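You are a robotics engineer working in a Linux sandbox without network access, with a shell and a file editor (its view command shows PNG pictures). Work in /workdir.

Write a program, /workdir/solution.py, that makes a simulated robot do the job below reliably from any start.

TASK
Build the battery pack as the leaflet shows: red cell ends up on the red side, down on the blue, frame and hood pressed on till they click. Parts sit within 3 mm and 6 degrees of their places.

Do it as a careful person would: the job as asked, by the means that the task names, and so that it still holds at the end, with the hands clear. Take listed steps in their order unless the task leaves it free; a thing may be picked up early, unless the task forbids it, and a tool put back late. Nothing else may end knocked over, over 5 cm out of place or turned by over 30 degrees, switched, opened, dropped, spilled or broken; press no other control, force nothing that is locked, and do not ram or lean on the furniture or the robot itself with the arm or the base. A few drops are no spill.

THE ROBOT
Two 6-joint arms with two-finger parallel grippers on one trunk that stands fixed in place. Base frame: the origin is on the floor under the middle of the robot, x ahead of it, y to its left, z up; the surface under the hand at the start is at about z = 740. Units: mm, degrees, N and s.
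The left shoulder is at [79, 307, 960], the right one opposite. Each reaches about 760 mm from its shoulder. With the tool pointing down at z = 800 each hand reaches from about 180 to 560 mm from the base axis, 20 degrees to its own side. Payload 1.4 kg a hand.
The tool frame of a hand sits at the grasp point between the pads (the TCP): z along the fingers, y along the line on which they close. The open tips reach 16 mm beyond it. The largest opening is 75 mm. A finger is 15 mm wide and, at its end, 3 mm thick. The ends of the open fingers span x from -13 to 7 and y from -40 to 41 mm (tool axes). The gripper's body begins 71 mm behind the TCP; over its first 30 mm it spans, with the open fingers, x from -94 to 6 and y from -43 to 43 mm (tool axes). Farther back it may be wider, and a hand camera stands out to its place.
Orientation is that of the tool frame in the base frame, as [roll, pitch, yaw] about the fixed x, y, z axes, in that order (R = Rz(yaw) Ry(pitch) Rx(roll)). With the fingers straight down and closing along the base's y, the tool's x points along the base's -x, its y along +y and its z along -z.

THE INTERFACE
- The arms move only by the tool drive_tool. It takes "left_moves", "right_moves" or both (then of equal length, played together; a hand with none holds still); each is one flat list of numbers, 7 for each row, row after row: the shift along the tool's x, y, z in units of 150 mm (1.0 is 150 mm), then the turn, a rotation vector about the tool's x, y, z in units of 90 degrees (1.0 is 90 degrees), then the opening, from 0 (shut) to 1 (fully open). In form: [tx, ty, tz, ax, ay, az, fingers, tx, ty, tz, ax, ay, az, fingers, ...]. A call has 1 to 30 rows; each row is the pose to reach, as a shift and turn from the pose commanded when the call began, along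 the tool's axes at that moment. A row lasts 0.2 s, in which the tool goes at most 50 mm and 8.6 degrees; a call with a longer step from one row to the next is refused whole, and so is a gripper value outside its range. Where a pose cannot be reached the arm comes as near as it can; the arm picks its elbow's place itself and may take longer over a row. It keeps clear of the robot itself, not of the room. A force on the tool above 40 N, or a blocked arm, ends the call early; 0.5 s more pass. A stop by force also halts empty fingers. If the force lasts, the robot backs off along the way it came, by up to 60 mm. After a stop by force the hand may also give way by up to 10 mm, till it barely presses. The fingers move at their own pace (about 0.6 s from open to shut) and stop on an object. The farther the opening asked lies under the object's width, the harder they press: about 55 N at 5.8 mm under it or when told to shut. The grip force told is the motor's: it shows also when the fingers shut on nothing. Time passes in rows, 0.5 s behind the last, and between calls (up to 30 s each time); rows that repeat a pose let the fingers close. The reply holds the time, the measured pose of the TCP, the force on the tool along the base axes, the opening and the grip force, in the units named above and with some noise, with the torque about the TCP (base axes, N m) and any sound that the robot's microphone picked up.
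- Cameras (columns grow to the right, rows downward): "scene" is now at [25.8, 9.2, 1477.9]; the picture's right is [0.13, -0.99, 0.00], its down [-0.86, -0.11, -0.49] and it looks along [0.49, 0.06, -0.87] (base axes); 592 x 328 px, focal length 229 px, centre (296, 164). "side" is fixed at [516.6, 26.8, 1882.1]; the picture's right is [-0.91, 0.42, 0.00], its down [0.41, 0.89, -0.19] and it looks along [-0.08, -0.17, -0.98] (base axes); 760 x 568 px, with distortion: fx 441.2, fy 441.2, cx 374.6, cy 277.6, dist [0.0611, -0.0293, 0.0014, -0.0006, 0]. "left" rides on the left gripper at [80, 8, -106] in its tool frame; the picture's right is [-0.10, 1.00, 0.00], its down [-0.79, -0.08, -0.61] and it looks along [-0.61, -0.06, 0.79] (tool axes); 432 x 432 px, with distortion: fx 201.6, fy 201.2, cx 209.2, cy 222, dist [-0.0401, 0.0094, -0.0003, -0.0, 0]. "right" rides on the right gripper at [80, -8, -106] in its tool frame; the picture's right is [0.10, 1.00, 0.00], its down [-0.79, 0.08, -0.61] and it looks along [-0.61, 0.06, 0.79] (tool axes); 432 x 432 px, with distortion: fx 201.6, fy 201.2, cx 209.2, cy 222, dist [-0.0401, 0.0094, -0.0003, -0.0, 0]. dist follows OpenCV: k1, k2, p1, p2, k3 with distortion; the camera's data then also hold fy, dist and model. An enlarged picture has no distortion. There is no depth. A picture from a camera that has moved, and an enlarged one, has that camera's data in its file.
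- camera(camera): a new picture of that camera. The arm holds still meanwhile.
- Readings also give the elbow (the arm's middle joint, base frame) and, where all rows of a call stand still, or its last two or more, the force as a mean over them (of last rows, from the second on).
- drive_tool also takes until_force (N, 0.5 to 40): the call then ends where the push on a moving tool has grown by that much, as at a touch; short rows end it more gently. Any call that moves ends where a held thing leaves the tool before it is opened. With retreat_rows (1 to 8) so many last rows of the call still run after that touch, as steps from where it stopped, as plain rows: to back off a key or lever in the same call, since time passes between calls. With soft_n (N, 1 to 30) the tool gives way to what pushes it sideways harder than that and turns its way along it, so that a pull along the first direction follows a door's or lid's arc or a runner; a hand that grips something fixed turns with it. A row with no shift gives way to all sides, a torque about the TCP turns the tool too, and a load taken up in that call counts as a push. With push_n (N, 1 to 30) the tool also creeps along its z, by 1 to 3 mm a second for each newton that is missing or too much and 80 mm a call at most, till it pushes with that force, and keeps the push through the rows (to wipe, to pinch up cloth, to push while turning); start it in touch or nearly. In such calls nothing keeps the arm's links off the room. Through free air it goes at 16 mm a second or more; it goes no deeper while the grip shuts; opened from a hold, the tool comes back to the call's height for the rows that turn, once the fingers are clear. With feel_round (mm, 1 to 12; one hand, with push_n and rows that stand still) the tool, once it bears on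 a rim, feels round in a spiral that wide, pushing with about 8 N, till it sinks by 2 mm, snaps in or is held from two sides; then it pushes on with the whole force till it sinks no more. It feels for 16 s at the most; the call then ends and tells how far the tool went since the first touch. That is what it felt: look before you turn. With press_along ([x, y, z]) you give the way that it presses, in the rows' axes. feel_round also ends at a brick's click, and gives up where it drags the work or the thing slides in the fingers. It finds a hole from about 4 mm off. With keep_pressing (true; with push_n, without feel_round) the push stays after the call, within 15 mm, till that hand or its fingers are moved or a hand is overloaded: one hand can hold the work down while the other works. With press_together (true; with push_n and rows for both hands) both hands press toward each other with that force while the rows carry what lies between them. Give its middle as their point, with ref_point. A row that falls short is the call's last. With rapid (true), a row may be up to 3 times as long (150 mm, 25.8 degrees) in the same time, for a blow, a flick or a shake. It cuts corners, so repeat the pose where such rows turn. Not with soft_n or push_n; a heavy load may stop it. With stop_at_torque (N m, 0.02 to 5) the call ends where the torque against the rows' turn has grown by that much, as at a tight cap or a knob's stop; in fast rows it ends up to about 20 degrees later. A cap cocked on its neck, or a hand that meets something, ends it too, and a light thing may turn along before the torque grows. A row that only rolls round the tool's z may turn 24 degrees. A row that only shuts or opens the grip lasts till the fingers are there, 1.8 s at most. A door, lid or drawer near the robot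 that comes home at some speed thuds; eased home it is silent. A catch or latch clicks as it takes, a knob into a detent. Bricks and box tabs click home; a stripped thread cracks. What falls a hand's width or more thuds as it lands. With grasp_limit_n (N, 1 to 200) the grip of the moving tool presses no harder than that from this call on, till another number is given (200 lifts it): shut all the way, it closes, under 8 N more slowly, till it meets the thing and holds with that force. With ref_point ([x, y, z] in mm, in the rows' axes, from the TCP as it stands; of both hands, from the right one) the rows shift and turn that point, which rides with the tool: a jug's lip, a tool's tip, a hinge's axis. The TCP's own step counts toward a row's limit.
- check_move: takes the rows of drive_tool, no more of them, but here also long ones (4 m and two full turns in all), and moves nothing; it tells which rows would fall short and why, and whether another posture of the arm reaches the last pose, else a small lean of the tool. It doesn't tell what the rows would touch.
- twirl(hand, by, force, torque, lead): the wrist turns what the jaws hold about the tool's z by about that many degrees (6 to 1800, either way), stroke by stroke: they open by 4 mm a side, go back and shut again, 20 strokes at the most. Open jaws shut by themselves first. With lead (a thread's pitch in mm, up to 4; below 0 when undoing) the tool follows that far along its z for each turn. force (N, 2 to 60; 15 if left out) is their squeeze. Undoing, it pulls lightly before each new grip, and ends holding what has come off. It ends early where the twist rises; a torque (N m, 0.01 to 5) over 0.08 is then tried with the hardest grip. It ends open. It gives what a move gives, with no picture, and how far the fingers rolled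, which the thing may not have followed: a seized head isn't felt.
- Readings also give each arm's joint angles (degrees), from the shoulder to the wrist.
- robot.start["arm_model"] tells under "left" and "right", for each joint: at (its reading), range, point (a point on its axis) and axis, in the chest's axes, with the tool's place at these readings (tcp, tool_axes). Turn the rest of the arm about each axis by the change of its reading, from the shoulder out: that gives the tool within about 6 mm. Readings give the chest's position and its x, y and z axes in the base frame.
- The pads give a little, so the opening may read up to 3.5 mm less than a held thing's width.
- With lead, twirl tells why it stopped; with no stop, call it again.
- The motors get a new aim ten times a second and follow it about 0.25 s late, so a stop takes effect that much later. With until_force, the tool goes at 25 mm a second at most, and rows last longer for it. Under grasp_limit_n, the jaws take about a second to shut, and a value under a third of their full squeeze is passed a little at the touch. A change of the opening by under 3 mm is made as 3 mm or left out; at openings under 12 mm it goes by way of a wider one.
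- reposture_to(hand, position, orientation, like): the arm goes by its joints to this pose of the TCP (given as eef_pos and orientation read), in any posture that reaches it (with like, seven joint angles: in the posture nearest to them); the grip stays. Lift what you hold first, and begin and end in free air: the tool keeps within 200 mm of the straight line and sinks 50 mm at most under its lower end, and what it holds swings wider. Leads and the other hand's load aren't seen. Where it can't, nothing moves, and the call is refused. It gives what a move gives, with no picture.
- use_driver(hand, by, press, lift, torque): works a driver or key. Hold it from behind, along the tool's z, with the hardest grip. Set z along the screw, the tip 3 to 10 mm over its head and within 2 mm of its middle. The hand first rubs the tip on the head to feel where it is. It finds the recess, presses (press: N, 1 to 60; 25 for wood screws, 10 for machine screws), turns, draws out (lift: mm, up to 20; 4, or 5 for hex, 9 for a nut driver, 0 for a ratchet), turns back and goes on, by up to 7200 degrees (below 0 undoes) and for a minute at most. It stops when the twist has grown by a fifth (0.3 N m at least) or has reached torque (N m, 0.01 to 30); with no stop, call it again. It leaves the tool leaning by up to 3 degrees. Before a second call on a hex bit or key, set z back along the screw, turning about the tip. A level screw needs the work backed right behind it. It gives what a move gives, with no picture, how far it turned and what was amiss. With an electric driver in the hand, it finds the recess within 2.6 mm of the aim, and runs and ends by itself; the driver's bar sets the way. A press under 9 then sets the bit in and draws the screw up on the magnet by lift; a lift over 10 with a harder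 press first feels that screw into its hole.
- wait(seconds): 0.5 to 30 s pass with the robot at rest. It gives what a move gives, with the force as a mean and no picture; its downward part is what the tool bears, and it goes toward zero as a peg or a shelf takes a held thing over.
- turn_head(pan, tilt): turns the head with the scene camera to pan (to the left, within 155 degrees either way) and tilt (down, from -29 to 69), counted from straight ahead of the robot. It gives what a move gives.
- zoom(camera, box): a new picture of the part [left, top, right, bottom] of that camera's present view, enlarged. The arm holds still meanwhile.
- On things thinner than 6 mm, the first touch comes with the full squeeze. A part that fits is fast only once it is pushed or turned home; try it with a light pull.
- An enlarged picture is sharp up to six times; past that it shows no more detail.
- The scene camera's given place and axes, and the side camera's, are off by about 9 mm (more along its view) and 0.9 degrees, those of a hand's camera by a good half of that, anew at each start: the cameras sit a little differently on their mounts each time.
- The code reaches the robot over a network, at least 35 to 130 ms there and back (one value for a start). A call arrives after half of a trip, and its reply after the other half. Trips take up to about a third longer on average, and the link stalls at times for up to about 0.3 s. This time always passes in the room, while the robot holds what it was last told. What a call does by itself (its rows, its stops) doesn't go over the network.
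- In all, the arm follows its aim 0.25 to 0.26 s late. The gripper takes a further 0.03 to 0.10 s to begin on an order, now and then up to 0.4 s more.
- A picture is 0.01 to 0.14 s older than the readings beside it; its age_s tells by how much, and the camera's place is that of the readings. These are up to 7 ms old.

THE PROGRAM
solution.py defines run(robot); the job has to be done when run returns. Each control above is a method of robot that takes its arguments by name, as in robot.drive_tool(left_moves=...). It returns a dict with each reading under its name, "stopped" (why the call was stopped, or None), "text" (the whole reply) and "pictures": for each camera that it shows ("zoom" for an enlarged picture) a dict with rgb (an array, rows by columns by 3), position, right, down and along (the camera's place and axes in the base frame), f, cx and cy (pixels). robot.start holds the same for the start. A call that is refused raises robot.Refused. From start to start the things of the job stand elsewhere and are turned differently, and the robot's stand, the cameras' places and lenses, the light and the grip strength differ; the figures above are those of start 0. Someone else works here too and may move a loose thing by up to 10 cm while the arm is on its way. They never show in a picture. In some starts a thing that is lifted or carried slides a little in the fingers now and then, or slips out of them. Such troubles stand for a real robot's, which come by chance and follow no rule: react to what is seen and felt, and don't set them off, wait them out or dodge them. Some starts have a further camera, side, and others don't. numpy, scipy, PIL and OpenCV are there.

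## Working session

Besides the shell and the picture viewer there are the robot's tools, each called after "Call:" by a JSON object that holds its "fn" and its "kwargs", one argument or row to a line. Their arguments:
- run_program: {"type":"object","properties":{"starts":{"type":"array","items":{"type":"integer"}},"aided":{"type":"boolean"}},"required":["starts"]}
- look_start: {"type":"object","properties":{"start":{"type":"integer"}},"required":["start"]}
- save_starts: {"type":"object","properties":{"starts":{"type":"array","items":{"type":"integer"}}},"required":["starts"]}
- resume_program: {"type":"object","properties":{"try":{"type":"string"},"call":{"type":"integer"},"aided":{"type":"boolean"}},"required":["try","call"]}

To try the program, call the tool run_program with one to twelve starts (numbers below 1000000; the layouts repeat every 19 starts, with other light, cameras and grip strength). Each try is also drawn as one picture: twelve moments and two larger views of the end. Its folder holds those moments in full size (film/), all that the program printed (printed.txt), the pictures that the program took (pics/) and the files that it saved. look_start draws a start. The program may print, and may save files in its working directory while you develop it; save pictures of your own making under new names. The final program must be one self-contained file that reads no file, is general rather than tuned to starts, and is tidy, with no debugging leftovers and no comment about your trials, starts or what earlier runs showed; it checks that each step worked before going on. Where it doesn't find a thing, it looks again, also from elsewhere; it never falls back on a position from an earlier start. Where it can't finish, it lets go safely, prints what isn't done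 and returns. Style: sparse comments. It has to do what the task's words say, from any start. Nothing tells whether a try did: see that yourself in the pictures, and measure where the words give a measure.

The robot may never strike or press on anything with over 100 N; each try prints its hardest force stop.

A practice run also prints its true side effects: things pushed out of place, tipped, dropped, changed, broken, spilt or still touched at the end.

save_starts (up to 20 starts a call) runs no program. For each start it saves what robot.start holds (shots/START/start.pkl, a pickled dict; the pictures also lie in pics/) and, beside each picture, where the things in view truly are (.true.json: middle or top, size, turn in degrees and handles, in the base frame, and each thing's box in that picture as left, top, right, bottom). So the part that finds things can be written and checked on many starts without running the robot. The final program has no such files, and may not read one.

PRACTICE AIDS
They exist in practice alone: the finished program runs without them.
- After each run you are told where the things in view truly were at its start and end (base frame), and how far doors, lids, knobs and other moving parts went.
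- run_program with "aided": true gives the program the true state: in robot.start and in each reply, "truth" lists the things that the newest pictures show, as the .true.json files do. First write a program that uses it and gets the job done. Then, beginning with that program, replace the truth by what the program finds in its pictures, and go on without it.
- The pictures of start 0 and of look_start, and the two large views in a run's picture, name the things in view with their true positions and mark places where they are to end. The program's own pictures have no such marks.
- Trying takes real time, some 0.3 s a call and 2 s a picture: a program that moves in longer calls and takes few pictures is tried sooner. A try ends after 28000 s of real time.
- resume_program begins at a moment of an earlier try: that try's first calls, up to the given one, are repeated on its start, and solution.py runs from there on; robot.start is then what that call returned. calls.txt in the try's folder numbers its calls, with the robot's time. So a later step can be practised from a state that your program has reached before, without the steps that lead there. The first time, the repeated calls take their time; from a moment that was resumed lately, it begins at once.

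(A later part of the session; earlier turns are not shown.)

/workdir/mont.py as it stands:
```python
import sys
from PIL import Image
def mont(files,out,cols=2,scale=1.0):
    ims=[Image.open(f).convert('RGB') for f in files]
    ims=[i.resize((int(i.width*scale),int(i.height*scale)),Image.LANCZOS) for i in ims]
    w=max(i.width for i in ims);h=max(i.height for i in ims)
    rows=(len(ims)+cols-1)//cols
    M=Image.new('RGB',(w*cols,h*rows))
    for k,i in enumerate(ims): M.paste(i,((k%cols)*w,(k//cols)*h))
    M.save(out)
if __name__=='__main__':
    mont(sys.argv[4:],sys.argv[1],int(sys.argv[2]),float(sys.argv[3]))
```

```bash
cd /workdir; V='offset\|  chi ' ./lg 067_start246 "see 217 " | head -42; ./lg 067_start246 "truth 9" | head -40
```

```text
 see 217 l red q 0.74 moved [0.12 -1.61 -1.36 0.12 -0.16 0.07]
 servo [1.4 1.83 -0.66] 0.51
 mv r dq [0. 0.53 -0.75 0. -0.32 -0.25] err [-0.12 -0.11 0.11 -0.53 -0.11 0.13] lag [0.06 1.33 -1.49 0.57 -0.29 0.08]
 LAG -1 34.76 63.13 47.90 15.53 2.28 6.60 -0.00 1.00 -1.00 0.00 -1.00 -1.00 0.06 1.33 -1.49 0.57 -0.29 0.08 0.00 0.53 -0.75 0.00 -0.32 -0.25 1 1
 see 218 r base q 0.67 moved [0.35 -0.84 0.02 0. 0.13 -0.06]
 see 219 r red q 0.67 moved [-0.48 -0.07 0.05 -0.06 0.53 -0.49]
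 see 220 l base q 0.76 moved [-0.21 1.41 -0.34 0.15 0.05 0.15]
 see 221 l red q 0.71 moved [0.43 -1.3 -1.82 0.22 -0.06 0.1 ]
 servo [-1.05 -1.01 -1.38] 0.66
 mv r dq [0. 0. 0.34 0. -0.04 -0.28] err [0.13 0.1 1.03 -0.95 -0.1 0.07] lag [-0.06 1.15 -0.79 0.99 -0.15 0.1 ]
 LAG -1 34.89 63.22 49.27 14.58 2.14 6.40 0.00 0.00 1.00 0.00 -0.00 -1.00 -0.06 1.15 -0.79 0.99 -0.15 0.10 0.00 0.00 0.34 0.00 -0.04 -0.28 1 1
 see 222 r base q 0.68 moved [-1.2 1.07 -0.19 -0.1 -0.05 0.16]
 see 223 r red q 0.66 moved [0.43 0.15 0.01 -0.01 -0.45 0.22]
 see 224 l base q 0.77 moved [-0.2 0.99 0.81 0.07 0.01 0.08]
 see 225 l red q 0.74 moved [0.24 -1. -1.09 0.18 -0.28 -0. ]
 servo [0.73 0.05 4.74] 0.17
 mv r dq [0. -0.47 0.11 0. 0.08 -0.1 ] err [-0.04 0.13 1.55 -1.7 0.11 0.08] lag [-0.02 -0.5 -1.62 1.74 0.17 0.07]
 LAG -1 34.85 62.88 50.92 12.88 2.34 6.38 -0.00 -1.00 1.00 0.00 1.00 -1.00 -0.02 -0.50 -1.62 1.74 0.17 0.07 0.00 -0.47 0.11 0.00 0.08 -0.10 1 1
 see 226 r base q 0.70 moved [-0. -0.61 1. 0.04 -0.13 -0.06]
 see 227 r red q 0.69 moved [-0.18 0.02 -0.04 -0.04 0.33 0.03]
 see 228 l base q 0.78 moved [-0.31 0.99 0.67 0.04 -0.01 0.04]
 see 229 l red q 0.73 moved [0.29 0.22 -0.79 -0.48 -0.17 0. ]
 servo [0.68 0.47 9.2 ] 0.48
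TROUBLE something is in the way of the right hand [636.7] 
 mv r dq [0. -1.54 -3.91 5.45 0. 0. ] err [0.03 -0.57 1.05 -0.6 -0.14 -0.06] lag [-0.07 0.2 -2.47 1.24 0.23 0.21]
 LAG -1 34.90 60.59 48.14 17.65 2.31 6.36 -0.00 -1.00 -1.00 1.00 0.00 -0.00 -0.07 0.20 -2.47 1.24 0.23 0.21 0.00 -1.54 -3.91 5.45 0.00 0.00 0 0
 mv l dq [86.66 -42.12 8.27 26.16 -41.94 -53. ] err [0.08 -0.17 0.03 -0.09 0.16 0.08] lag [0.08 -0.65 0.43 0.2 -0.39 -0.24]
 LAG 1 85.32 -10.23 79.90 74.32 0.86 2.28 1.00 -1.00 1.00 1.00 -1.00 -1.00 0.08 -0.65 0.43 0.20 -0.39 -0.24 86.66 -42.12 8.27 26.16 -41.94 -53.00 1 0
 mv r dq [-120.44 -70.99 31.68 57.36 -4.16 -2.83] err [0.42 0.11 -0.58 0.23 0.06 0.31] lag [-0.48 -0.48 0.51 0.41 -0.43 -0.16]
 LAG -1 -85.18 -10.29 79.15 75.02 -1.83 3.82 -1.00 -1.00 1.00 1.00 -1.00 -1.00 -0.48 -0.48 0.51 0.41 -0.43 -0.16 -120.44 -70.99 31.68 57.36 -4.16 -2.83 1 0
 distrust left [-0.03 -0.02 -0.01 0.01 -0.01 -0.01 0. 0.03 0.01] False
 distrust right [0.02 0.09 -0.19 0.12 0.01 -0.02 -0.03 -0.04 -0.5 ] False
 truth 1 []
survey [('holder', [447, 345, 752], 0), ('hood', [668, -369, 773], 90), ('board', [375, 54, 749], 0), ('red', [582, 45, 791], 38)]
TAKE red left stage q [-27.33 61.35 49.49 51.63 22.69 85.97] cost 26.49 [662.9]
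 mv l dq [-112.43 70.75 -39.34 -13.72 22.51 85.89] err [0.2 -0.18 -0.11 -0.59 0.01 -0.14] lag [-0.33 0.71 -0.15 -0.09 0.37 0.43]
 LAG 1 -26.91 60.35 40.45 60.02 23.38 88.03 -1.00 1.00 -1.00 -1.00 1.00 1.00 -0.33 0.71 -0.15 -0.09 0.37 0.43 -112.43 70.75 -39.34 -13.72 22.51 85.89 1 0
 see 230 l red q 0.57 moved [19.37 17.61 -26.21 8.59 -13.27 28.37]
 PROPPED
TROUBLE a pose is out of the reach of the left arm [688.3] 
 mv l dq [0. 3.27 -14.37 11.1 0. 0. ] err [0.03 -0.11 0.11 0.09 0.07 0.23] lag [-0.21 0.69 -0.33 0.05 0.3 0.1 ]
 LAG 1 -26.88 63.50 26.19 71.21 23.46 88.26 -0.00 1.00 -1.00 1.00 0.00 0.00 -0.21 0.69 -0.33 0.05 0.30 0.10 0.00 3.27 -14.37 11.10 0.00 0.00 0 0
 truth 9 []
survey [('holder', [447, 345, 752], 0), ('hood', [668, -369, 773], 90), ('board', [375, 54, 749], 0)]
WATCH [-126.9 182.39 242.68 1. ] [-13.34 36.47 68.35 42. 25.55 36.3 ]
 see 241 l base q 0.78 moved [0.75 -2.49 0.22 -0.23 0.03 0.19]
 see 242 l base q 0.77 moved [0.45 -0.61 -0.7 -0. 0.03 0.15]
 seated 243 red 0.76 [0.18 -0.04 -0.05 -0.21 -0.37 0.69]
 see 244 l base q 0.77 moved [0.34 -0.43 -0.48 -0.01 0.03 0.11]
 seated 245 red 0.76 [0.08 0.19 0.13 -0.21 -0.37 0.68]
TAKE board right rake q [39.65 40.19 115.76 -15.62 -5.61 38.27] [-13.84 21.56 4.32] [932.4]
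 see 246 r board q 0.76 moved [2.5 -1.78 -1.33 0.43 0.24 -0.57]
 see 247 r board q 0.72 moved [-0.03 0.18 0.09 0.19 0.33 0.07]
 servo [0.12 0.18 1.56] 0.76
 see 248 r board q 0.68 moved [0.08 0.31 0.42 0.01 0.55 -0.12]
 servo [1.37 0.98 2.82] 0.76
 see 249 r board q 0.71 moved [-0.17 -0.48 0.14 0.07 0.01 0.13]
 servo [-5.38 -4.87 -2.57] 0.47
 see 250 r board q 0.68 moved [-0.36 0.49 0.27 -0.02 0.36 -0.14]
 servo [0.38 0.12 2.77] 0.73
 see 251 r board q 0.69 moved [0.11 0.32 0.18 0.03 0.12 -0.13]
 servo [0.69 0.35 2.11] 0.77
 distrust left [0.02 -0. 0. -0. -0. -0. 0.01 -0.14 -0. ] False
 distrust right [-0.05 0.02 0.08 0.28 -0.36 0.25 -0.22 0.34 0.95] False
 truth 10 []
survey [('holder', [447, 345, 752], 0), ('hood', [668, -369, 773], 90), ('board', [339, 61, 749], 0)]
TAKE board left stage q [-43.24 36.85 107.06 30.02 5.27 41.65] cost 15.96 [991.1]
 see 252 l board q 0.81 moved [1.36 -0.8 -1.04 0.4 -0.85 -0.98]
 see 253 l board q 0.79 moved [-0.91 -1.04 -0.23 0.39 -0.37 0.37]
 servo [0.01 1.31 -0.67] 0.25
 see 254 l board q 0.80 moved [0.42 -0.02 -0.32 0.25 -0.09 0.01]
 servo [-1.28 0.2 -0.21] 0.30
 gripped 20.90 21.80
 see 255 l board q 0.82 moved [-0.82 -0.09 -0.06 0.17 -0.02 0.09]
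 see 256 l board q 0.81 moved [0.09 0.16 -0.19 0.23 -0.13 -0.01]
 push 1 moved [-0.49 -0.5 0.4 ] clicks 1
 down [0.62 -1.23 0.88 0.09 -0.14 -0.25] 20.90
 see 257 l board q 0.81 moved [-0.1 0.99 0.71 0.03 -0.26 -0.1 ]
TAKE board left final q [-38.96 29.54 141.12 -36.66 15.56 14.52] cost 3.85 [1042.6]
 see 258 l board q 0.79 moved [1.74 0.8 0.59 0.05 -0.34 0.16]
 see 259 l board q 0.76 moved [0.33 -0.99 0.03 0.02 -0.27 -0.02]
 servo [-0.52 -2.05 1.5 ] 0.53
```

```bash
cd /workdir; ./lg 067_start240 | grep -B22 -A12 TROUBLE; echo ------;  ./lg 067_start250 | grep -B12 -A14 TROUBLE
```

```text
 see 2 l base q 0.76 moved [-6.76 -5.83 0.94 0.16 0.17 -3.69]
 see 3 l base q 0.75 moved [4.07 1.5 1.2 -0.31 -0.5 -0.03]
 see 4 l base q 0.74 moved [-1.05 -0.87 -0.72 0.01 0.06 -0.1 ]
mount right [-1.3 -0.03 6.18 -0.15 0.14 -0.19] 0.79
 see 6 r base q 0.79 moved [-5.79 -1.97 -6.84 0.54 2.45 -1.52]
 see 7 r base q 0.75 moved [1.94 -3.37 0.15 0.22 0.04 -0.27]
 see 8 r base q 0.80 moved [0.35 3.24 0.08 0.02 -0.18 0.18]
TAKE minus left final q [-3.45 26.59 126.54 -18.8 -17.13 -16.26] cost 4.30 [71.2]
 see 9 l minus q 0.70 moved [2.43 6.99 1.69 0.16 0.8 -0. ]
 see 10 l minus q 0.69 moved [-1.04 1.7 0.83 0.26 0.47 0. ]
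 servo [0.91 1.25 0.39] 0.40
 see 11 l minus q 0.82 moved [6.25 2.76 -0.15 -0.55 2.83 0. ]
 servo [8.8 3.03 -1.04] 0.44
 see 12 l minus q 0.80 moved [5.99 2.43 -0.03 -0.45 2.11 0. ]
 servo [6.91 3.21 -1.41] 1.67
 see 13 l minus q 0.66 moved [0.05 -2.63 0.62 0.11 1.3 0. ]
 servo [2.81 -3.4 1.86] 0.96
 see 14 l minus q 0.58 moved [0.94 2.13 -0.25 0.46 0.07 -0. ]
 servo [2.9 -0.74 2.06] 0.69
 see 15 l minus q 0.54 moved [-1.62 2.78 -0.46 0.49 -0.37 0. ]
 servo [-0.94 -0.1 -0.91] 0.73
 gripped 0.00 21
TROUBLE the fingers missed the cell with its red end down [105.3] 
 distrust left [-0.03 -0.25 -0.1 0.42 0.02 0.02 1.92 1.19 -4.25] False
 distrust right [0.01 -0.01 -0.01 0.03 -0.02 -0.04 0.21 -0.03 -0.12] False
 truth 1 []
survey [('holder', [474, 275, 752], 0), ('hood', [649, -391, 773], 89), ('board', [406, -298, 750], 0), ('blue', [376, -98, 753], 0), ('red', [430, -501, 753], 0), ('fram
TAKE minus left final q [-16.37 23.84 129.77 -18.55 -19.23 -18.4 ] cost 4.37 [118.7]
 see 16 l minus q 0.77 moved [-0.42 -0.33 -1.37 0.04 0.73 0. ]
 see 17 l minus q 0.78 moved [-1.11 1.62 0. -0.27 1.2 0. ]
 servo [0.56 1.03 0.7 ] 0.21
 see 18 l minus q 0.83 moved [-0.25 0.31 0.62 -0.06 0.52 0. ]
 servo [0.57 1.51 1.13] 0.27
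 see 19 l minus q 0.84 moved [-1.97 -0.56 0.04 -0.32 2.22 0. ]
 servo [0.79 0.38 0.99] 0.86
------
 see 256 r hood q 0.81 moved [-0.11 -0.48 0.14 -0.17 -0.73 -0.11]
 servo [-0.17 -0.07 2.82] 0.64
 see 257 r hood q 0.80 moved [-0.03 0.28 -0.97 0.11 0.03 -0.09]
 servo [0.01 -1.55 5.59] 0.64
 see 258 r hood q 0.82 moved [-0.11 -0.46 -0.4 0.03 -0.07 -0.08]
 servo [1.25 -1.27 2.46] 0.66
 see 259 r hood q 0.81 moved [-0.37 -0.93 -0.93 0.38 0.3 -0.2 ]
 servo [0.66 -1.33 2.52] 0.73
 see 260 r hood q 0.81 moved [0.03 0.09 -0.47 -0.04 0.23 -0.16]
 servo [0.32 0.9 -0.54] 0.49
 gripped 43.20 44.00
 TEXT 734.70 stopped in row 8 (right hand): the held thing left the tool; the commanded pose is now the measured one
TROUBLE the right arm was stopped [734.7] 
 distrust left [-0. 0.01 -0.01 -0. 0. -0. -0.01 0.02 0.03] False
 distrust right [-0.06 0.59 -0.36 -0.32 -0.48 -0.05 -0.98 0.01 0.96] False
 truth 1 []
survey [('holder', [594, 84, 752], 0), ('hood', [475, -485, 773], 89)]
 handle 261 [0.52, 0.15397088224618158]
 see 262 r hood q 0.75 moved [3.45 6.22 1.52 -1.19 -0.64 0.08]
TAKE hood right final q [-21.21 63.64 52.21 60.44 -1.56 -18.57] cost 23.01 [776.8]
 see 263 r hood q 0.78 moved [-7.07 -1.95 5.58 0.02 0.67 -0.32]
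 see 264 r hood q 0.79 moved [-0.38 -1.02 2.08 0.18 0.56 -0.38]
 servo [1.28 -1.02 -2.21] 0.63
 see 265 r hood q 0.81 moved [0.63 -0.05 -0.8 -0.03 -0.42 -0.24]
 servo [-1.22 -0.79 -0.06] 0.23
 see 266 r hood q 0.82 moved [0.05 -1.26 -2.32 0.21 -0.12 -0.31]
 servo [1.62 -1.76 8.13] 0.99
--
WATCH [-169.41 236.75 241.57 1. ] [-27.32 43.52 56.45 41.61 21.69 19.11]
 see 317 l base q 0.69 moved [-0.36 -0.38 0.35 0.05 0.15 -0.04]
 see 318 l base q 0.69 moved [0.21 -0.1 -0.23 0.09 0. -0.03]
 seated 319 hood 0.72 [2.48 -2.31 -2.28 0.19 -0.3 -0.38]
PRESS hood right [16.48 48.68 64.29 31.21 3.9 5.38] [980.4]
 see 320 r base q 0.82 moved [-0.87 2.58 0.82 0.69 -0.05 0.66]
 see 321 r base q 0.82 moved [0.05 0.37 -0.85 -0.25 0.24 -0.18]
 servo [0.17 -0.12 1.86] 0.37
WATCH [-167.88 236.95 239.41 1. ] [-27.25 43.93 56.14 41.5 21.67 19.09]
 see 322 l base q 0.70 moved [0.44 -0.31 -0.12 -0.07 0.13 0.01]
 see 323 l base q 0.69 moved [-0.07 0.13 0.12 0.05 0.06 -0. ]
 seated 324 hood 0.72 [2.49 -2.27 -2.28 0.23 -0.32 -0.35]
TROUBLE the hood does not sit in its place [1012.0] 
 distrust left [0. 0. 0. 0. 0. 0. 0. 0. 0.] False
 distrust right [0. -0. 0. -0. -0. -0. -0. -0.02 -0. ] False
 truth 2 []
survey [('holder', [594, 83, 752], 0)]
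WATCH [-118.04 -171.84 255.12 1. ] [5.89 41.97 56.82 54.28 -22.95 -41.98]
 see 325 r base q 0.74 moved [-3.1 2.46 2.7 0.26 1.01 0.12]
 see 326 r base q 0.72 moved [-0.51 -0.61 0.7 0.03 0.52 0.12]
 seated 327 hood 0.66 [1.41 1.25 -0.82 0.43 -0.73 -0.59]
 see 328 r base q 0.72 moved [-0.4 -0.48 0.59 0. 0.43 0.1 ]
 seated 329 hood 0.66 [1.25 1.27 -0.84 0.37 -0.66 -0.61]
END 0 [1070.6] 631.82 ['VmHWM:\t 205116 kB\n']
```

```bash
cd /workdir; python3 mont.py /tmp/a.png 4 .7 runs/067_start240/s/0{09,10,11,12,13,14,15,16}_*.jpg; cat kin.py | sed -n 30,125p; cat lagd.py
```

```text
def rz(a):
    c, s = np.cos(a * DEG), np.sin(a * DEG)
    return np.array([[c, -s, 0], [s, c, 0], [0, 0, 1]])


def pose(R=None, p=(0, 0, 0)):
    T = np.eye(4)
    if R is not None:
        T[:3, :3] = R
    T[:3, 3] = p
    return T


def shift(x, y, z):
    return pose(None, (x, y, z))


def inv(T):
    return pose(T[:3, :3].T, -T[:3, :3].T @ T[:3, 3])


def twist(v):
    return pose(Rotation.from_rotvec(np.array(v[3:], float), degrees=True).as_matrix(), v[:3])


def untwist(T):
    return np.r_[T[:3, 3], Rotation.from_matrix(T[:3, :3]).as_rotvec(degrees=True)]


def apply(T, P):
    return np.asarray(P, float) @ T[:3, :3].T + T[:3, 3]


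def norm(v):
    return np.linalg.norm(v, axis=-1)


def lean(T):
    return np.arccos(np.clip(T[2, 2], -1, 1)) / DEG


def grid(xs, ys, zs):
    return np.array(np.meshgrid(xs, ys, zs, indexing='ij'), float).reshape(3, -1).T


def tool(azimuth, tilt, roll=0):
    """Fingers down, then tilted outward toward the azimuth."""
    return rz(azimuth) @ ry(180 - tilt) @ rz(roll)


def fk(foot, q):
    """Pose of the tool of an arm whose first joint stands at foot."""
    R = rz(q[0])
    p = foot + R @ (20, 0, 0)
    for angle, link in zip(q[1:4], ((0, 0, 264), (-60, 0, 245), (0, 0, 74))):
        R = R @ ry(angle)
        p = p + R @ link
    R = R @ rx(q[4]) @ rz(q[5])
    return pose(R, p + R @ WRIST)


def ik(foot, T):
    """Joint angles for one pose or many, and how much room (about mm) they leave to the arm's limits."""
    R = T[..., :3, :3]
    x, y, z = np.moveaxis(T[..., :3, 3] - R @ WRIST - foot, -1, 0)
    azimuth = np.arctan2(y, x)
    c, s = np.cos(azimuth)[..., None], np.sin(azimuth)[..., None]
    ahead, left = c * R[..., 0, :] + s * R[..., 1, :], c * R[..., 1, :] - s * R[..., 0, :]
    pitch = np.arctan2(ahead[..., 2], R[..., 2, 2]) % (2 * np.pi)
    r, z = np.hypot(x, y) - 20 - 74 * np.sin(pitch), z - 74 * np.cos(pitch)
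    upper, fore, span = 264, 252.24, np.hypot(r, z)
    bend = np.arccos(np.clip((span ** 2 - upper ** 2 - fore ** 2) / (2 * upper * fore), -1, 1))
    shoulder = np.arctan2(r, z) - np.arctan2(fore * np.sin(bend), upper + fore * np.cos(bend))
    elbow = bend + 13.76 * DEG
    q = np.stack([azimuth, shoulder, elbow, pitch - shoulder - elbow, -np.arcsin(np.clip(left[..., 2], -1, 1)),
                  np.arctan2(left[..., 0], left[..., 1])], -1) / DEG
    return q, np.minimum(upper + fore - span, 2 * np.minimum(q - JOINT_LOW, JOINT_HIGH - q).min(-1))


def links(foot, q):
    """Middles of spheres with LINK_RADII that fill the forearm and the wrist's motor, for one posture or many."""
    azimuth, shoulder, elbow, wrist = np.moveaxis(q[..., :4, None] * DEG, -2, 0)
    fore, hand, motor = np.array([(0, 84, 168, 252, 252, 252), (0, 0, 0, 0, 74, 74), (0, 0, 0, 0, 45, 80)])
    bend, pitch = shoulder + elbow - 13.76 * DEG, shoulder + elbow + wrist
    r = 20 + 264 * np.sin(shoulder) + fore * np.sin(bend) + hand * np.sin(pitch) - motor * np.cos(pitch)
    z = 264 * np.cos(shoulder) + fore * np.cos(bend) + hand * np.cos(pitch) + motor * np.sin(pitch)
    return foot + np.stack([r * np.cos(azimuth), r * np.sin(azimuth), z], -1)


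def jacobian(q, point=(0, 0, 0)):
    """Shift (mm) of a point of the tool and its turn (degrees), in base axes, for each degree of each joint."""
    T = fk(0, q) @ shift(*point)
    local = np.array([untwist(inv(T) @ fk(0, q + step) @ shift(*point)) for step in np.eye(6) * .01]).T * 100
    return np.r_[T[:3, :3] @ local[:3], T[:3, :3] @ local[3:]]
import sys,glob,numpy as np
np.set_printoptions(precision=2,suppress=True,linewidth=150)
for d in sorted(glob.glob('runs/%s_*'%sys.argv[1])):
    R=np.array([[float(x) for x in l.split()[1:]] for l in open(d+'/log.txt') if l.startswith('    LAG')])
    sg=R[:,7:13];lag=R[:,13:19];dq=R[:,19:25];free=R[:,25]>0
    big=free&(np.abs(dq).max(1)>8)
    e=np.abs(lag[big]-sg[big]*np.array([.3,.5,.5,.6,.35,.3]))
    print(d,len(R),big.sum(),'med',np.median(e,0),'p90',np.percentile(e,90,0),'n>1',(e.max(1)>1).sum(),'n>1.5',(e.max(1)>1.5).sum(),'n>3',(e.max(1)>3).sum())
```

View /tmp/a.png

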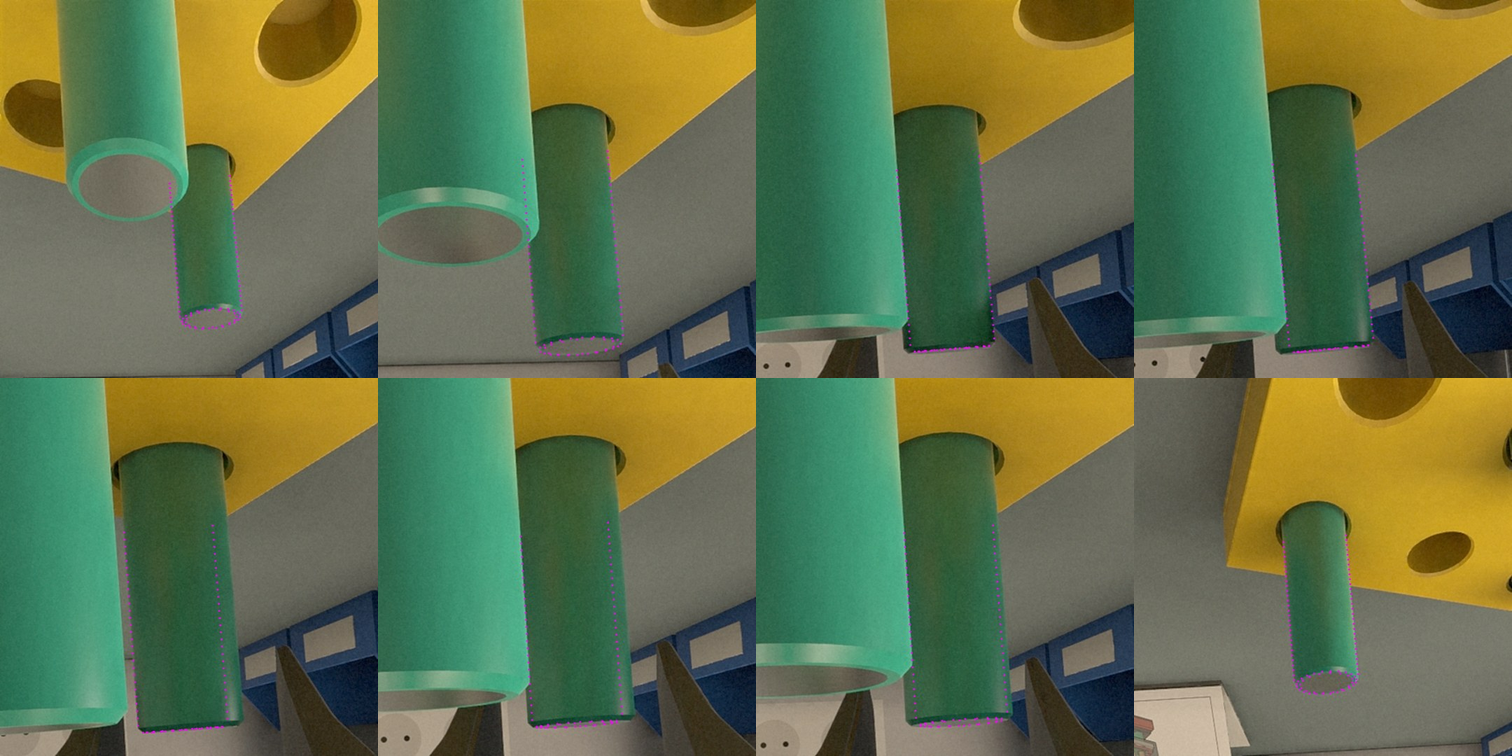

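```bash
cd /workdir
cat plan.py
```

```text
from survey import *  #dev

PAD = np.array([(7, 0, 3.3), (5.7, 0, 16.4), (-5.4, 0, 16.4), (-17.2, 0, 3.3)])
# Heights of a part's underside over the bench: clear of the pack, meeting its guides, let go.
HEIGHTS = dict(plus=(92, 43.7, 31), minus=(92, 43.7, 31), frame=(98, 84, 79), red=(104, 91, 84), blue=(104, 91, 84),
               board=(122, 112, 96), hood=(122, 84, 40))
LIFT = 45.
TOW_PAD = (-2, 0, 10)
TIPS = grid((-5.2, 5.3), (-2.9, 2.9), 16)
# Where a fingertip may bear on a part to draw it along, and how far it draws.
RAKED = dict(frame=[(x, y, 12) for x, y in POCKETS], board=grid((-13, 13), (-24, 24), 3),
             **{kind: grid(0, (-40, -32, -20, -5, 10, 38), 8) for kind in BARS},
             **{kind: grid(0, 0, (12, 35, 58)) for kind in CELLS})
STROKE = 50.


def pinch(x, y, lowest, azimuth, tilt, level=6):
    """Tool pose whose pads reach down to lowest and, level mm above that, are centred on x, y."""
    corners = PAD @ tool(0, tilt).T
    z = corners[:, 2] - corners[:, 2].min() - level
    cuts = [corners[i - 1, 0] + (corners[i, 0] - corners[i - 1, 0]) * z[i - 1] / (z[i - 1] - z[i])
            for i in range(4) if z[i - 1] * z[i] <= 0]
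    return pose(rz(azimuth), (x, y, lowest)) @ pose(tool(0, tilt), (-np.mean(cuts), 0, -corners[:, 2].min()))


def cheapest(choices):
    cost, choice = min(choices, key=lambda c: c[0], default=(np.inf, None))
    return choice if np.isfinite(cost) else None


class Hand:
    """Spheres that fill the gripper, its camera and the wrist."""

    def __init__(self, camera=pose(ry(-37.7) @ rz(90), (80, 0, -106))):
        rows = [(*p, 5.5, 0, 1) for p in apply(camera, grid((-6, 6), (-6, 6), (-18, 6)))]
        rows += [(*apply(camera, (0, 0, -6)), 12, 0, 1), (45, camera[1, 3], -106, 12, 0, 1)]
        for z in (14.6, 10, 5, -2, -10, -20, -32, -45, -58):
            back, thick = finger_section(z)
            r = thick / 2
            for x in np.linspace(back + r, 6 - r, 2 + int((6 - back) / (thick + 6))):
                rows += [(x, k * r, z, r + max(0, -z) * .06, k, 8 if z > -5 else 2) for k in (-1, 1)]
        rows += [(x, y, z, 21, 0, 1) for x, y, z in grid((-78, -44, -10), (-28, 0, 28), (-76, -96))]
        rows += [(-44, 0, -130, 40, 0, 1), (-44, 0, -166, 45, 0, 1)]
        rows = np.array(rows, float)
        self.centres, self.radii, self.sides, self.gains = rows[:, :3], rows[:, 3], rows[:, 4], rows[:, 5]

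    def spheres(self, Ts, widths):
        local = self.centres + np.multiply.outer(np.multiply.outer(widths, self.sides) / 2, (0, 1, 0))
        return local @ Ts[:, :3, :3].transpose(0, 2, 1) + Ts[:, None, :3, 3]


def hood_walls():
    s = Shape()
    for k in (-1, 1):
        s.box(-32.5, 32.5, 51.5 * k, 54 * k, 0, 83, '')
    s.box(-32.5, 32.5, -54, 54, 80.5, 83, '')
    return s


def robot_stand():
    s = Shape()
    s.box(-200, 195, -450, 450, 850, 905, '')
    s.rod(0, 0, 124, 0, 1600)
    for y in (-300, 300):
        s.rod(60, y, 70, 880, 1005)
    return Thing('wall', pose(), s)


def tows():
    """Grips of a nearly level hand on a lying hood, one finger over the other: on its upper wall or on its handle."""
    rows = []
    for roll, a, _ in grid((-90, 90), range(-90, 91, 10), 0):
        spots = [((-30, y, 63.7), a, 80, 2.5, 26, 3) for y in (-25, 0, 25) if abs(a) < 75]
        spots += [((55.5, 14 * np.sign(a), 32.5), a + 180, 72, 14, 30, 6 + (80 - abs(a)) / 10)]
        for spot, azimuth, tilt, width, gap, cost in spots:
            R = tool(azimuth, tilt, roll)
            rows.append((inv(HOOD_LYING) @ pose(R, spot - R @ TOW_PAD), width, gap, cost, False))
    return rows


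def tow_entry(T, gap):
    """The shift that takes the fingers of a tow grip clear of the hood, as seen from above."""
    hand = Hand()
    fingers = hand.spheres(T[None], [gap])[0]
    for out in range(0, 60, 2):
        entry = -20 * T[:3, 2] + (0, 0, out if T[2, 3] > 42 else -out)
        if (SHAPES['hood'].distance((fingers + entry) * (0, 1, 1)) - hand.radii)[hand.sides != 0].min() > 7:
            break
    return entry


def drooped(T):
    """A tow grip once the hood hangs in it, its walls flat on the pads."""
    axis = np.cross(T[:3, 1], (np.sign(T[0, 1]), 0, 0))
    pad = apply(T, TOW_PAD)
    return shift(*pad) @ twist(np.r_[0, 0, 0, axis / DEG]) @ shift(*-pad) @ T


class Grips:
    """The ways to hold one kind of part. Those not marked final only serve to move it about the bench."""

    def __init__(self, kind):
        rows, tilts = [], range(-28, 60, 4)
        if kind in CELLS:
            rows = [(pinch(0, 0, 54, 0, t), 21, 38, abs(t - 40) / 12, True) for t in range(-40, 72, 4)]
            lying = inv(CELL_LYING)
            rows += [(lying @ pinch(x, 0, 3.5, a, t, 7), 21, 38, 4, False) for x in (0, 22) for a in (0, 180) for t in tilts[::2]]
            rows += [(lying @ pinch(0, 0, 4, a, 20, 6.5), 70, 75, 9, False) for a in (90, 270)]
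        elif kind in BARS:
            width = 12 if kind == 'red' else 9
            rows = [(pinch(0, STUD, 11, a, t), width, 28, 0, True) for a in range(0, 360, 10) for t in tilts]
            rows += [(pinch(0, STUD, 13, a, t), width, 28, 4, False) for a in (0, 180) for t in (*range(-60, -28, 4), 60, 64, 68)]
            rows += [(inv(rest) @ pinch(0, y, 8, a, t), 8, 26, 4, False) for rest in BAR_FALLEN.values() for y in (-30, -5)
                     for a in (90, 270) for t in tilts[::2]]
            rows += [(pinch(0, y, 2, a, t, 3.5), 20, 38, 4 + 8 * (abs(y) > 45), False) for y in (-47, -43, -5, 43, 47)
                     for a in (90, 270) for t in [*range(-28, 44, 4), *range(44, 61, 2)]]
        elif kind == 'board':
            rows = [(pinch(0, 0, 6, a, t), 13.6, 25, 0, a == 0) for a in (0, 180) for t in range(-28, 60, 2)]
            rows += [(pinch(0, 0, 6, a, t), 21.8, 36, 0, False) for a in (90, 270) for t in tilts]
        elif kind == 'frame':
            rows = [(pinch(x, 44, 13.5, a, t, 3.5), 4, 14, 0, True) for x in (-13, 13) for a in range(0, 360, 15) for t in tilts]
            rows += [(pinch(0, y, 2, 90, t), 57, 74, abs(y) / 20, False) for y in (-38, 0) for t in tilts]
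        elif kind == 'hood':
            rows = [(pinch(0, 0, z, 0, t, 5), 44, 60, z - 85.5, t > 0) for t in range(-62, 104, 3) for z in (85.5, 89)]
            rows += [(pinch(0, 0, 86, 90, t, 5), 14, 30, 6, False) for t in range(-60, 104, 8)]
        towing = tows() if kind == 'hood' else []
        self.T, self.width, self.gap, self.cost, self.final = (np.array(column) for column in zip(*rows, *towing))
        self.tow = np.arange(len(self.T)) >= len(rows)
        self.entry = np.array([(0, 0, 7 * (kind == 'hood'))] * len(rows) + [tow_entry(row[0], row[2]) for row in towing], float)
        hand = Hand()
        P = hand.spheres(self.T, self.gap)
        room = np.where(hand.gains < 8, SHAPES[kind].distance(P), 99)
        room = np.where(np.outer(self.tow, hand.sides != 0), hood_walls().distance(P) - 2, room - 8 * self.tow[:, None])
        self.cost = np.where((room - hand.radii).min(1) > 0, self.cost, np.inf)


GRIPS = {kind: Grips(kind) for kind in NAMES}


class Hop:
    """One carry: the arm takes a part at source by grip number index and sets it down at target."""

    def __init__(self, arm, kind, index, source, target, final, cost):
        self.arm, self.source, self.target, self.final, self.cost = arm, source, target, final, cost
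        grips = GRIPS[kind]
        self.grip, self.width, self.gap = grips.T[index], grips.width[index], grips.gap[index]
        self.entry, self.tow = grips.entry[index], grips.tow[index]


class Planner:
    """Knows what stands where, and finds grips and ways that keep clear of it."""

    def __init__(self):
        self.arms, self.walls, self.hands, self.loose, self.placed = [], [], [], [], []
        self.base, self.bench, self.stand, self.daring = None, None, robot_stand(), 0

    def obstacles(self, skip=None):
        return ([(t, 0) for t in [self.base] + self.placed if t is not skip] + [(t, 6) for t in self.walls + self.hands] +
                [(t, 3 if t.rough is None else 6) for t in self.loose if t is not skip])

    def room(self, P, radii, gains, skip=None):
        """Least gap between each set of spheres and the bench with all that is on it."""
        least = ((P[..., 2] - TABLE - radii) * gains).min(-1)
        close, gaps = P[..., 0] < 300, np.full(P.shape[:-1], 200.)
        gaps[close] = self.stand.shape.distance(P[close])
        least = np.minimum(least, (gaps - radii - 6).min(-1))
        for thing, margin in self.obstacles(skip):
            near = norm(P - thing.centre) < norm(np.ptp(thing.shape.bounds(), axis=0)) / 2 + radii + 52
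            gaps = np.full(near.shape, 200.)
            gaps[near] = thing.shape.distance(apply(inv(thing.T), P[near]))
            least = np.minimum(least, ((gaps - radii - margin) * (1 if margin else gains)).min(-1))
        return least

    def clearance(self, arm, Ts, widths, skip=None, gains=True):
        P = np.concatenate([arm.hand.spheres(Ts, widths), links(arm.foot, ik(arm.foot, Ts)[0])], 1)
        gains = np.r_[arm.hand.gains, np.ones(len(LINK_RADII))] if gains else 1
        return self.room(P, np.r_[arm.hand.radii, LINK_RADII], gains, skip)

    @staticmethod
    def crowding(room):
        return np.where(room > 0, 20 / (np.clip(room, 0, 20) + 2), np.inf)

    def strain(self, arm, Ts, lift):
        """What it costs the arm to stand at each pose and to rise from it; infinite where it can't."""
        cost = 0
        for up in (0, lift):
            q, room = arm.reach(shift(0, 0, up) @ Ts)
            cost = np.maximum(cost, np.where(room > 6 - self.daring, 40 / np.maximum(room - 3, 1), np.inf) +
                              (q[..., 4] / 45) ** 2 + (q[..., 5] / 110) ** 4)
        for T in arm.shunned:
            cost = cost + 6 * (norm(Ts[..., :3, 3] - T[:3, 3]) < 70) * ((Ts[..., :3, :3] * T[:3, :3]).sum((-1, -2)) > 2.9)
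        return cost

    def costs(self, arm, kind, poses, lift, skip=None, subset=True, check=True, gap=None):
        """Cost of each grip at each pose."""
        grips = GRIPS[kind]
        index = np.flatnonzero(subset & np.isfinite(grips.cost))
        Ts, tow = poses[:, None] @ grips.T[index], grips.tow[index]
        inward = (Ts[..., :2, 2] * (Ts[..., :2, 3] - arm.foot[:2])).sum(-1) < 250
        slant = np.where(tow, 1 + poses[:, None, 2, 0] + inward, np.abs(Ts[..., 2, 1]))
        level, cost = slant < .2 + self.daring / 15, np.full(slant.shape, np.inf)
        stops = [Ts]
        if kind == 'hood':
            stops.append(Ts.copy())
            stops[1][..., :3, 3] += grips.entry[index] @ poses[:, :3, :3].transpose(0, 2, 1)
        cost[level] = np.max([self.strain(arm, stop[level], lift) for stop in stops], 0) + 10 * slant[level]
        ok = np.isfinite(cost)
        if check and ok.any():
            widths = np.broadcast_to((grips.gap if gap is None else grips.width + gap)[index], ok.shape)[ok]
            rooms = [self.clearance(arm, shift(0, 0, up) @ stop[ok], widths, skip) for up in (0, lift) for stop in stops]
            cost[ok] += self.crowding(np.min(rooms, 0))
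        out = np.full((len(poses), len(grips.T)), np.inf)
        out[:, index] = cost
        return out

    def takes(self, thing, T):
        """For each arm and grip: the cost of taking the thing at T, and the equivalent pose that gives it."""
        poses = T @ symmetries(thing.kind)
        cost = np.array([self.costs(arm, thing.kind, poses, LIFT, thing) for arm in self.arms]) + GRIPS[thing.kind].cost
        return cost.min(1), poses[cost.argmin(1)]

    def seatings(self, thing, seat):
        """For each arm and grip: the cost of seating the thing, and its pose when it is let go."""
        hover, _, release = HEIGHTS[thing.kind]
        poses, extra = self.base.T @ shift(0, 0, release - seat[2, 3]) @ seat @ symmetries(thing.kind), 0
        if thing.kind == 'board':
            poses, extra = np.array([poses[0] @ pose(ry(-a)) for a in (0, 4, 8)]), np.array([[0], [3], [8]])
        cost = np.array([self.costs(arm, thing.kind, poses, hover - release, thing, GRIPS[thing.kind].final, gap=8)
                         for arm in self.arms]) + extra
        return cost.min(1), poses[cost.argmin(1)]

    def on_bench(self, points):
        return all(cv2.pointPolygonTest(self.bench, (float(x), float(y)), False) > 0 for x, y, _ in points)

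    def free_spots(self, thing, radius):
        spots = grid(range(250, 600, 25), range(-500, 501, 25), TABLE + 11)
        around = spots[:, None] + circle(0, 0, radius + 40, [0], 8)
        on_bench = np.array([self.on_bench(ring) for ring in around])
        room = np.min([other.shape.distance(apply(inv(other.T), spots)) for other, _ in self.obstacles(thing)], 0)
        spots, room = spots[on_bench & (room > radius + 22)], room[on_bench & (room > radius + 22)]
        chosen = []
        for spot in spots[np.argsort(-room)]:
            if all(norm(spot - other) > 45 for other in chosen):
                chosen.append(spot)
        return np.array(chosen).reshape(-1, 3)[:, :2]

    def rests(self, thing):
        """Poses in which the thing could be set down on free parts of the bench."""
        kind, radius = thing.kind, norm(np.ptp(thing.shape.bounds(), axis=0)[:2]) / 2
        if kind in CELLS:
            upright = spread_out(self.free_spots(thing, 20), [0], UPRIGHT)
            lying = spread_out(self.free_spots(thing, 38)[:30], range(0, 360, 30), CELL_LYING)
            return np.r_[upright, lying] if lean(thing.T) > 30 else upright
        spots = self.free_spots(thing, radius + 15 * (kind == 'hood'))
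        upright = spread_out(spots, range(0, 360 // len(symmetries(kind)), 15), UPRIGHT)
        if kind in BARS and lean(thing.T) > 60:
            return np.r_[upright, spread_out(spots, range(0, 360, 15), BAR_FALLEN[np.sign(thing.T[2, 0])])]
        return np.r_[upright, spread_out(spots, range(0, 360, 15), HOOD_LYING)] if kind == 'hood' else upright

    def at_rests(self, thing, rests, known, check=False):
        """For each rest: the least total cost over the known arms and grips, with that arm, grip and pose."""
        turns = symmetries(thing.kind)
        poses = (rests[:, None] @ turns).reshape(-1, 4, 4)
        if len(poses) > 800:
            halves = (self.at_rests(thing, half, known, check) for half in np.array_split(rests, 2))
            return [np.concatenate(column) for column in zip(*halves)]
        total = []
        for arm, cost in zip(self.arms, known):
            subset = np.zeros(len(cost), bool)
            usable = np.flatnonzero(np.isfinite(cost))
            subset[usable[np.argsort(cost[usable])[:120]][::1 + min(len(usable), 120) // 41]] = True
            total.append(self.costs(arm, thing.kind, poses, LIFT, thing, subset, check).astype(np.float32)
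                         .reshape(len(rests), len(turns), -1) + cost.astype(np.float32))
        total = np.stack(total, 1)
        arm, turn, index = np.unravel_index(total.reshape(len(rests), -1).argmin(1), total.shape[1:])
        return total.min((1, 2, 3)), arm, index, rests @ turns[turn]

    def plan(self, thing, seat, depth=2):
        """The first carry of the cheapest way to bring the thing to its seat, or None."""
        return self.plan_from(thing, thing.T, self.seatings(thing, seat), None, depth)

    def plan_from(self, thing, T, seatings, rests, depth):
        (take, sources), (put, targets), best = self.takes(thing, T), seatings, None
        if np.isinf(take).all() or np.isinf(put).all():
            return None
        a, i = np.unravel_index((take + put).argmin(), take.shape)
        if np.isfinite(take[a, i] + put[a, i]):
            best = Hop(self.arms[a], thing.kind, i, sources[a, i], targets[a, i], True, take[a, i] + put[a, i])
        if depth == 0 or best and best.cost < take.min() + put.min() + 14:
            return best
        rests = self.rests(thing) if rests is None else rests
        if not len(rests):
            return best
        far = norm(rests[:, :2, 3] - T[:2, 3]) / (70 if GRIPS[thing.kind].tow[take.min(0).argmin()] else 300)
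        first = self.at_rests(thing, rests, take)[0] + far
        total = first + self.at_rests(thing, rests, put)[0]
        for chosen in np.split(np.argsort(total)[:150], (10, 40)):
            chosen = chosen[np.isfinite(total[chosen])]
            if len(chosen):
                down, arms, indices, poses = self.at_rests(thing, rests[chosen], take, True)
                cost = down + self.at_rests(thing, rests[chosen], put, True)[0] + far[chosen] + 9
                k = cost.argmin()
                if cost[k] < (best.cost if best else np.inf):
                    return Hop(self.arms[arms[k]], thing.kind, indices[k], sources[arms[k], indices[k]], poses[k], False, cost[k])
        if best or depth == 1:
            return best
        reachable = np.flatnonzero(np.isfinite(first))
        for k in reachable[np.argsort(first[reachable])][::max(1, len(reachable) // 40)][:12]:
            down, (a,), (i,), (target,) = self.at_rests(thing, rests[[k]], take, True)
            onward = np.isfinite(down[0]) and self.plan_from(thing, target, seatings, rests, 1)
            if onward:
                return Hop(self.arms[a], thing.kind, i, sources[a, i], target, False, down[0] + onward.cost + 10)
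        return None

    def way_down(self, arm):
        """A pose on the bench at which the arm can put down what it holds; failing that, where it took it."""
        thing = arm.held
        poses = (self.rests(thing)[:, None] @ symmetries(thing.kind)).reshape(-1, 4, 4)
        for arm.hold in () if arm.hop.tow else (arm.hold, arm.hop.grip):
            Ts = poses @ arm.hold
            cost = self.strain(arm, Ts, LIFT) + 5 * np.abs(Ts[:, 2, 1]) + norm(poses[:, :2, 3] - (430, 130 * arm.side)) / 60
            cost += 30 * (poses[:, 2, 2] < .5) * (thing.kind in CELLS)
            for k in np.argsort(cost)[:min(300, np.isfinite(cost).sum())]:
                if self.clearance(arm, Ts[[k]], np.array([arm.width + 14]), thing)[0] > 3:
                    return poses[k]
        return arm.hop.source

    def fingertips(self, thing, spot, azimuths, width):
        """The arm and pose that best set both fingertips down about a spot, with the cost of it."""
        tilts = np.tile(np.arange(0, 72, 2), len(azimuths))
        Ts = np.array([pinch(*spot, a, t, .1) for a, t in zip(np.repeat(azimuths, 36), tilts)])
        best = (np.inf, None, None)
        for arm in self.arms:
            cost = self.strain(arm, Ts, 25) + tilts / 8
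            ok = np.isfinite(cost)
            if ok.any():
                room = self.clearance(arm, shift(0, 0, 2) @ Ts[ok], np.full(ok.sum(), width), thing)
                cost[ok] += self.crowding(room)
            best = min(best, (cost.min() + norm(arm.tcp[:3, 3] - spot) / 100, arm, Ts[cost.argmin()]), key=lambda c: c[0])
        return best

    def drawing(self, thing, arm, way, turns):
        """The cost, and the arm, pose and stroke, with which a fingertip bears on a part and draws it this way."""
        spots = apply(thing.T, RAKED[thing.kind]) + (0, 0, 10.5 * (thing.kind in CELLS))
        hands = [tool(arm.azimuth(thing.centre) + swing, tilt, roll) for swing, roll, tilt in turns]
        Ts = np.array([pose(R, spot - R @ TIPS[(TIPS @ R[2]).argmin()]) for spot in spots for R in hands])
        cost = 2 * self.strain(arm, Ts, 25) + self.strain(arm, shift(*way) @ Ts, 0)
        cost += Ts[:, :3, 3] @ way / STROKE / 10 + np.tile(np.abs(turns[:, 2]), len(spots)) / 8
        ok = np.isfinite(cost)
        if ok.any():
            shut = np.zeros(ok.sum())
            room = np.min([self.clearance(arm, shift(*way * k) @ Ts[ok], shut, thing) for k in (0, .5, 1)], 0)
            own = thing.shape.distance(apply(inv(thing.T) @ shift(0, 0, 3), arm.hand.spheres(Ts[ok], shut))) - arm.hand.radii
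            cost[ok] += np.where(own.min(1) < 0, np.inf, self.crowding(room))
        return cost.min(), (arm, Ts[cost.argmin()], way)

    def raking(self, thing):
        """Rolled, the hand reaches farther: the stroke that draws a flat part nearer, or None."""
        arm = self.arms[int(thing.centre[1] < 0)]
        way = rz(arm.azimuth(thing.centre)) @ (-STROKE, 0, 0)
        return cheapest([self.drawing(thing, arm, way, grid((-24, 0, 24), (-60, -45, 45, 60), range(54, 67, 4)))])

    def pushing(self, thing, end, way, runs):
        """The cost, and the arm, pose and stroke, of a push with the shut fingertips that runs this way to its end."""
        strokes = []
        for arm in self.arms:
            choices = grid(arm.azimuth(end) + np.arange(-60, 61, 20), range(-18, 60, 6), 0)
            ends = np.array([pinch(*end, azimuth, tilt, .1) for azimuth, tilt, _ in choices])
            for run in runs:
                Ts, cost = shift(*way * -run) @ ends, self.strain(arm, ends, 40) + run / 50 + np.abs(choices[:, 1]) / 10
                cost += self.strain(arm, Ts, 40)
                ok = np.isfinite(cost)
                if ok.any():
                    first, last = Ts[ok], ends[ok]
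                    stops = [(first, None), (shift(0, 0, 40) @ first, None), ((first + last) / 2, thing), (last, thing)]
                    room = np.min([self.clearance(arm, stop, np.zeros(ok.sum()), skip, False) for stop, skip in stops], 0)
                    cost[ok] += 3 * self.crowding(room - 2)
                strokes.append((cost.min(), (arm, Ts[cost.argmin()], way * run)))
        return min(strokes, key=lambda c: c[0])

    def toppling(self, hood):
        """The stroke that pushes a hood from its handle or its end onto its side, or None."""
        across = hood.T[:3, 0] * (1, 1, 0) / norm(hood.T[:2, 0])
        middle, strokes = np.r_[apply(hood.T, (0, 0, 41.5))[:2], TABLE + 85 + 12 * abs(hood.T[2, 1])], []
        for way in [across * k for k in (1, -1) if k * hood.T[2, 0] < .2]:
            cost, stroke = self.pushing(hood, middle + way * 30, way, (70, 90, 110))
            strokes.append((cost + self.prospect(hood, shift(*way * 70)), stroke))
        return cheapest(strokes)

    def prospect(self, thing, move):
        """How ill a part would lie for a grip after this slide; infinite if it would run into something."""
        points, crowd = apply(thing.T, thing.shape.filling()), [other for other, _ in self.obstacles(thing)]
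        firm = [other for other in crowd if other not in self.loose or other.kind not in FLAT]

        def gap(T, things):
            return min(other.shape.distance(apply(inv(other.T) @ T, points)).min() for other in things)
        if gap(move, firm) < min(gap(pose(), firm), 0) or not self.on_bench(apply(move, points)):
            return np.inf
        cost = 2 * min(self.takes(thing, move @ thing.T)[0].min(), 30) - min(gap(move, crowd), 30) / 2
        return cost + norm(np.abs(apply(move, thing.centre)[:2]) - (430, 250)) / 10

    def shoving(self, thing):
        """The stroke, a push from the side or a draw from above, that slides a part toward a good grip, or None."""
        size = np.sqrt(apply(thing.T, thing.shape.filling())[:, :2].var(0).sum())
        low, strokes = max(underside(thing.kind, thing.T), TABLE), []
        for angle, side, _ in grid(range(0, 360, 30), (-.7, 0, .7), 0):
            way, line = rz(angle) @ (1, 0, 0), grid(range(-90, 1, 3), side * size, (5, 15, 25, 35)) @ rz(angle).T
            line += np.r_[thing.centre[:2], low]
            touch = line[thing.shape.distance(apply(inv(thing.T), line)) < 4]
            if len(touch):
                end = np.r_[(touch[0] + way * STROKE)[:2], low + (20 if thing.kind == 'hood' else 3.5)]
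                tries = [self.pushing(thing, end, way, STROKE + np.array([10, 25, 45]))]
                if side == 0 and (thing.kind in CELLS or thing.kind in FLAT and lean(thing.T) < 15):
                    turns = grid((-60, -30, 0, 30, 60), (-60, -45, 0, 45, 60), (-54, -40, 40, 54, 62))
                    tries += [self.drawing(thing, arm, way * STROKE, turns) for arm in self.arms]
                cost, stroke = min(tries, key=lambda c: c[0])
                if np.isfinite(cost):
                    slide, turn = STROKE / (1 + side ** 2) * way, -STROKE * side / (1 + side ** 2) / size / DEG
                    move = shift(*thing.centre + slide) @ pose(rz(turn)) @ shift(*-thing.centre)
                    strokes.append((cost + self.prospect(thing, move), stroke))
        return cheapest(strokes)

    def overlook(self, arm, point, swing=0, tilt=15, roll=0):
        """A pose from which the arm's camera looks down at a point from the robot's side, or None."""
        choices = grid((40, 30, 22, 52, 70, 90, 110), range(230, 480, 20), (0, -20, 20))
        Ts = np.array([pose(R, point - rz(azimuth) @ ry(rise) @ (distance, 0, 0) - R @ arm.mount[:3, 3])
                       for rise, distance, more in choices for azimuth in [arm.azimuth(point) + swing + more]
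                       for R in [tool(azimuth, tilt - max(rise - 45, 0), roll)]])
        cost = self.strain(arm, Ts, 0) + np.abs(choices - (40, 230, 0)) @ (.4, .02, .2)
        return self.roomy(arm, Ts, cost, 35)

    def roomy(self, arm, Ts, cost, room):
        """The cheapest of these poses that leaves so much room around the open hand, or None."""
        ok = np.isfinite(cost)
        if ok.any():
            cost[ok] += np.where(self.clearance(arm, Ts[ok], np.full(ok.sum(), 75.), gains=False) > room, 0, np.inf)
        return cheapest(zip(cost, Ts))

    def vantage(self, arm, point):
        """A pose from which this arm's camera watches a point of the pack from its own side."""
        choices = grid(range(25, 90, 10), range(270, 480, 30), range(0, 50, 8))
        Ts = np.array([pose(R, point - rz(-arm.side * azimuth) @ ry(62 - tilt * .7) @ (distance, 0, 0) - R @ arm.mount[:3, 3])
                       for azimuth, distance, tilt in choices for R in [tool(-arm.side * azimuth, tilt)]])
        cost = self.strain(arm, Ts, 0) + choices[:, 1] / 25 + np.abs(choices[:, 0] - 70) / 12 + np.abs(choices[:, 2] - 34) / 6
        return self.roomy(arm, Ts, cost, 45)

    def path(self, arm, goal):
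        """Postures that lead the arm and its load through free air to the goal."""
        start, width = arm.tcp, max(arm.width, arm.opening)
        load = apply(inv(arm.hold), arm.held.shape.filling()) if arm.held else []

        def raised(T, up, back):
            inward = arm.foot[:2] - T[:2, 3]
            return shift(*inward * back / norm(inward), up) @ T

        def sweep(*corners):
            qs = np.array([ik(arm.foot, T)[0] for T in corners])
            legs = [np.linspace(a, b, 2 + int(np.abs(b - a).max() / 1.5)) for a, b in zip(qs, qs[1:])]
            return np.vstack([leg[1:] for leg in legs])
        steps = ((0, 0), (25, 0), (55, 5), (55, 45), (100, 40), (150, 90), (200, 160))
        ways = [(raised(start, *a), raised(goal, *b)) for _, a, b in
                sorted((sum(a) + sum(b), a, b) for a in steps for b in steps)]
        home = fk(arm.foot, np.array([0, -5, 85, 55, 0, 0.]))
        ways += [(a, home, b) for a, b in ways[::4]]
        best = (-np.inf, None)
        for way in ways:
            if min(arm.reach(T)[1] for T in way) < min(3, arm.reach(start)[1]):
                continue
            qs = sweep(start, *way, goal)
            Ts = np.array([start] + [fk(arm.foot, q) for q in qs])
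            room = self.clearance(arm, Ts, np.full(len(Ts), width), arm.held, False)
            if len(load):
                room = np.minimum(room, self.room(load @ Ts[:, :3, :3].transpose(0, 2, 1) + Ts[:, None, :3, 3], 0, 1, arm.held))
            need = np.minimum(room[0] + .3 * norm(Ts[:, :3, 3] - start[:3, 3]), room[-1] + .3 * norm(Ts[:, :3, 3] - goal[:3, 3]))
            spare = (room - np.minimum(need - 1, 20)).min()
            if spare >= 0:
                return qs
            best = max(best, (spare, qs), key=lambda c: c[0])
        return best[1]
```

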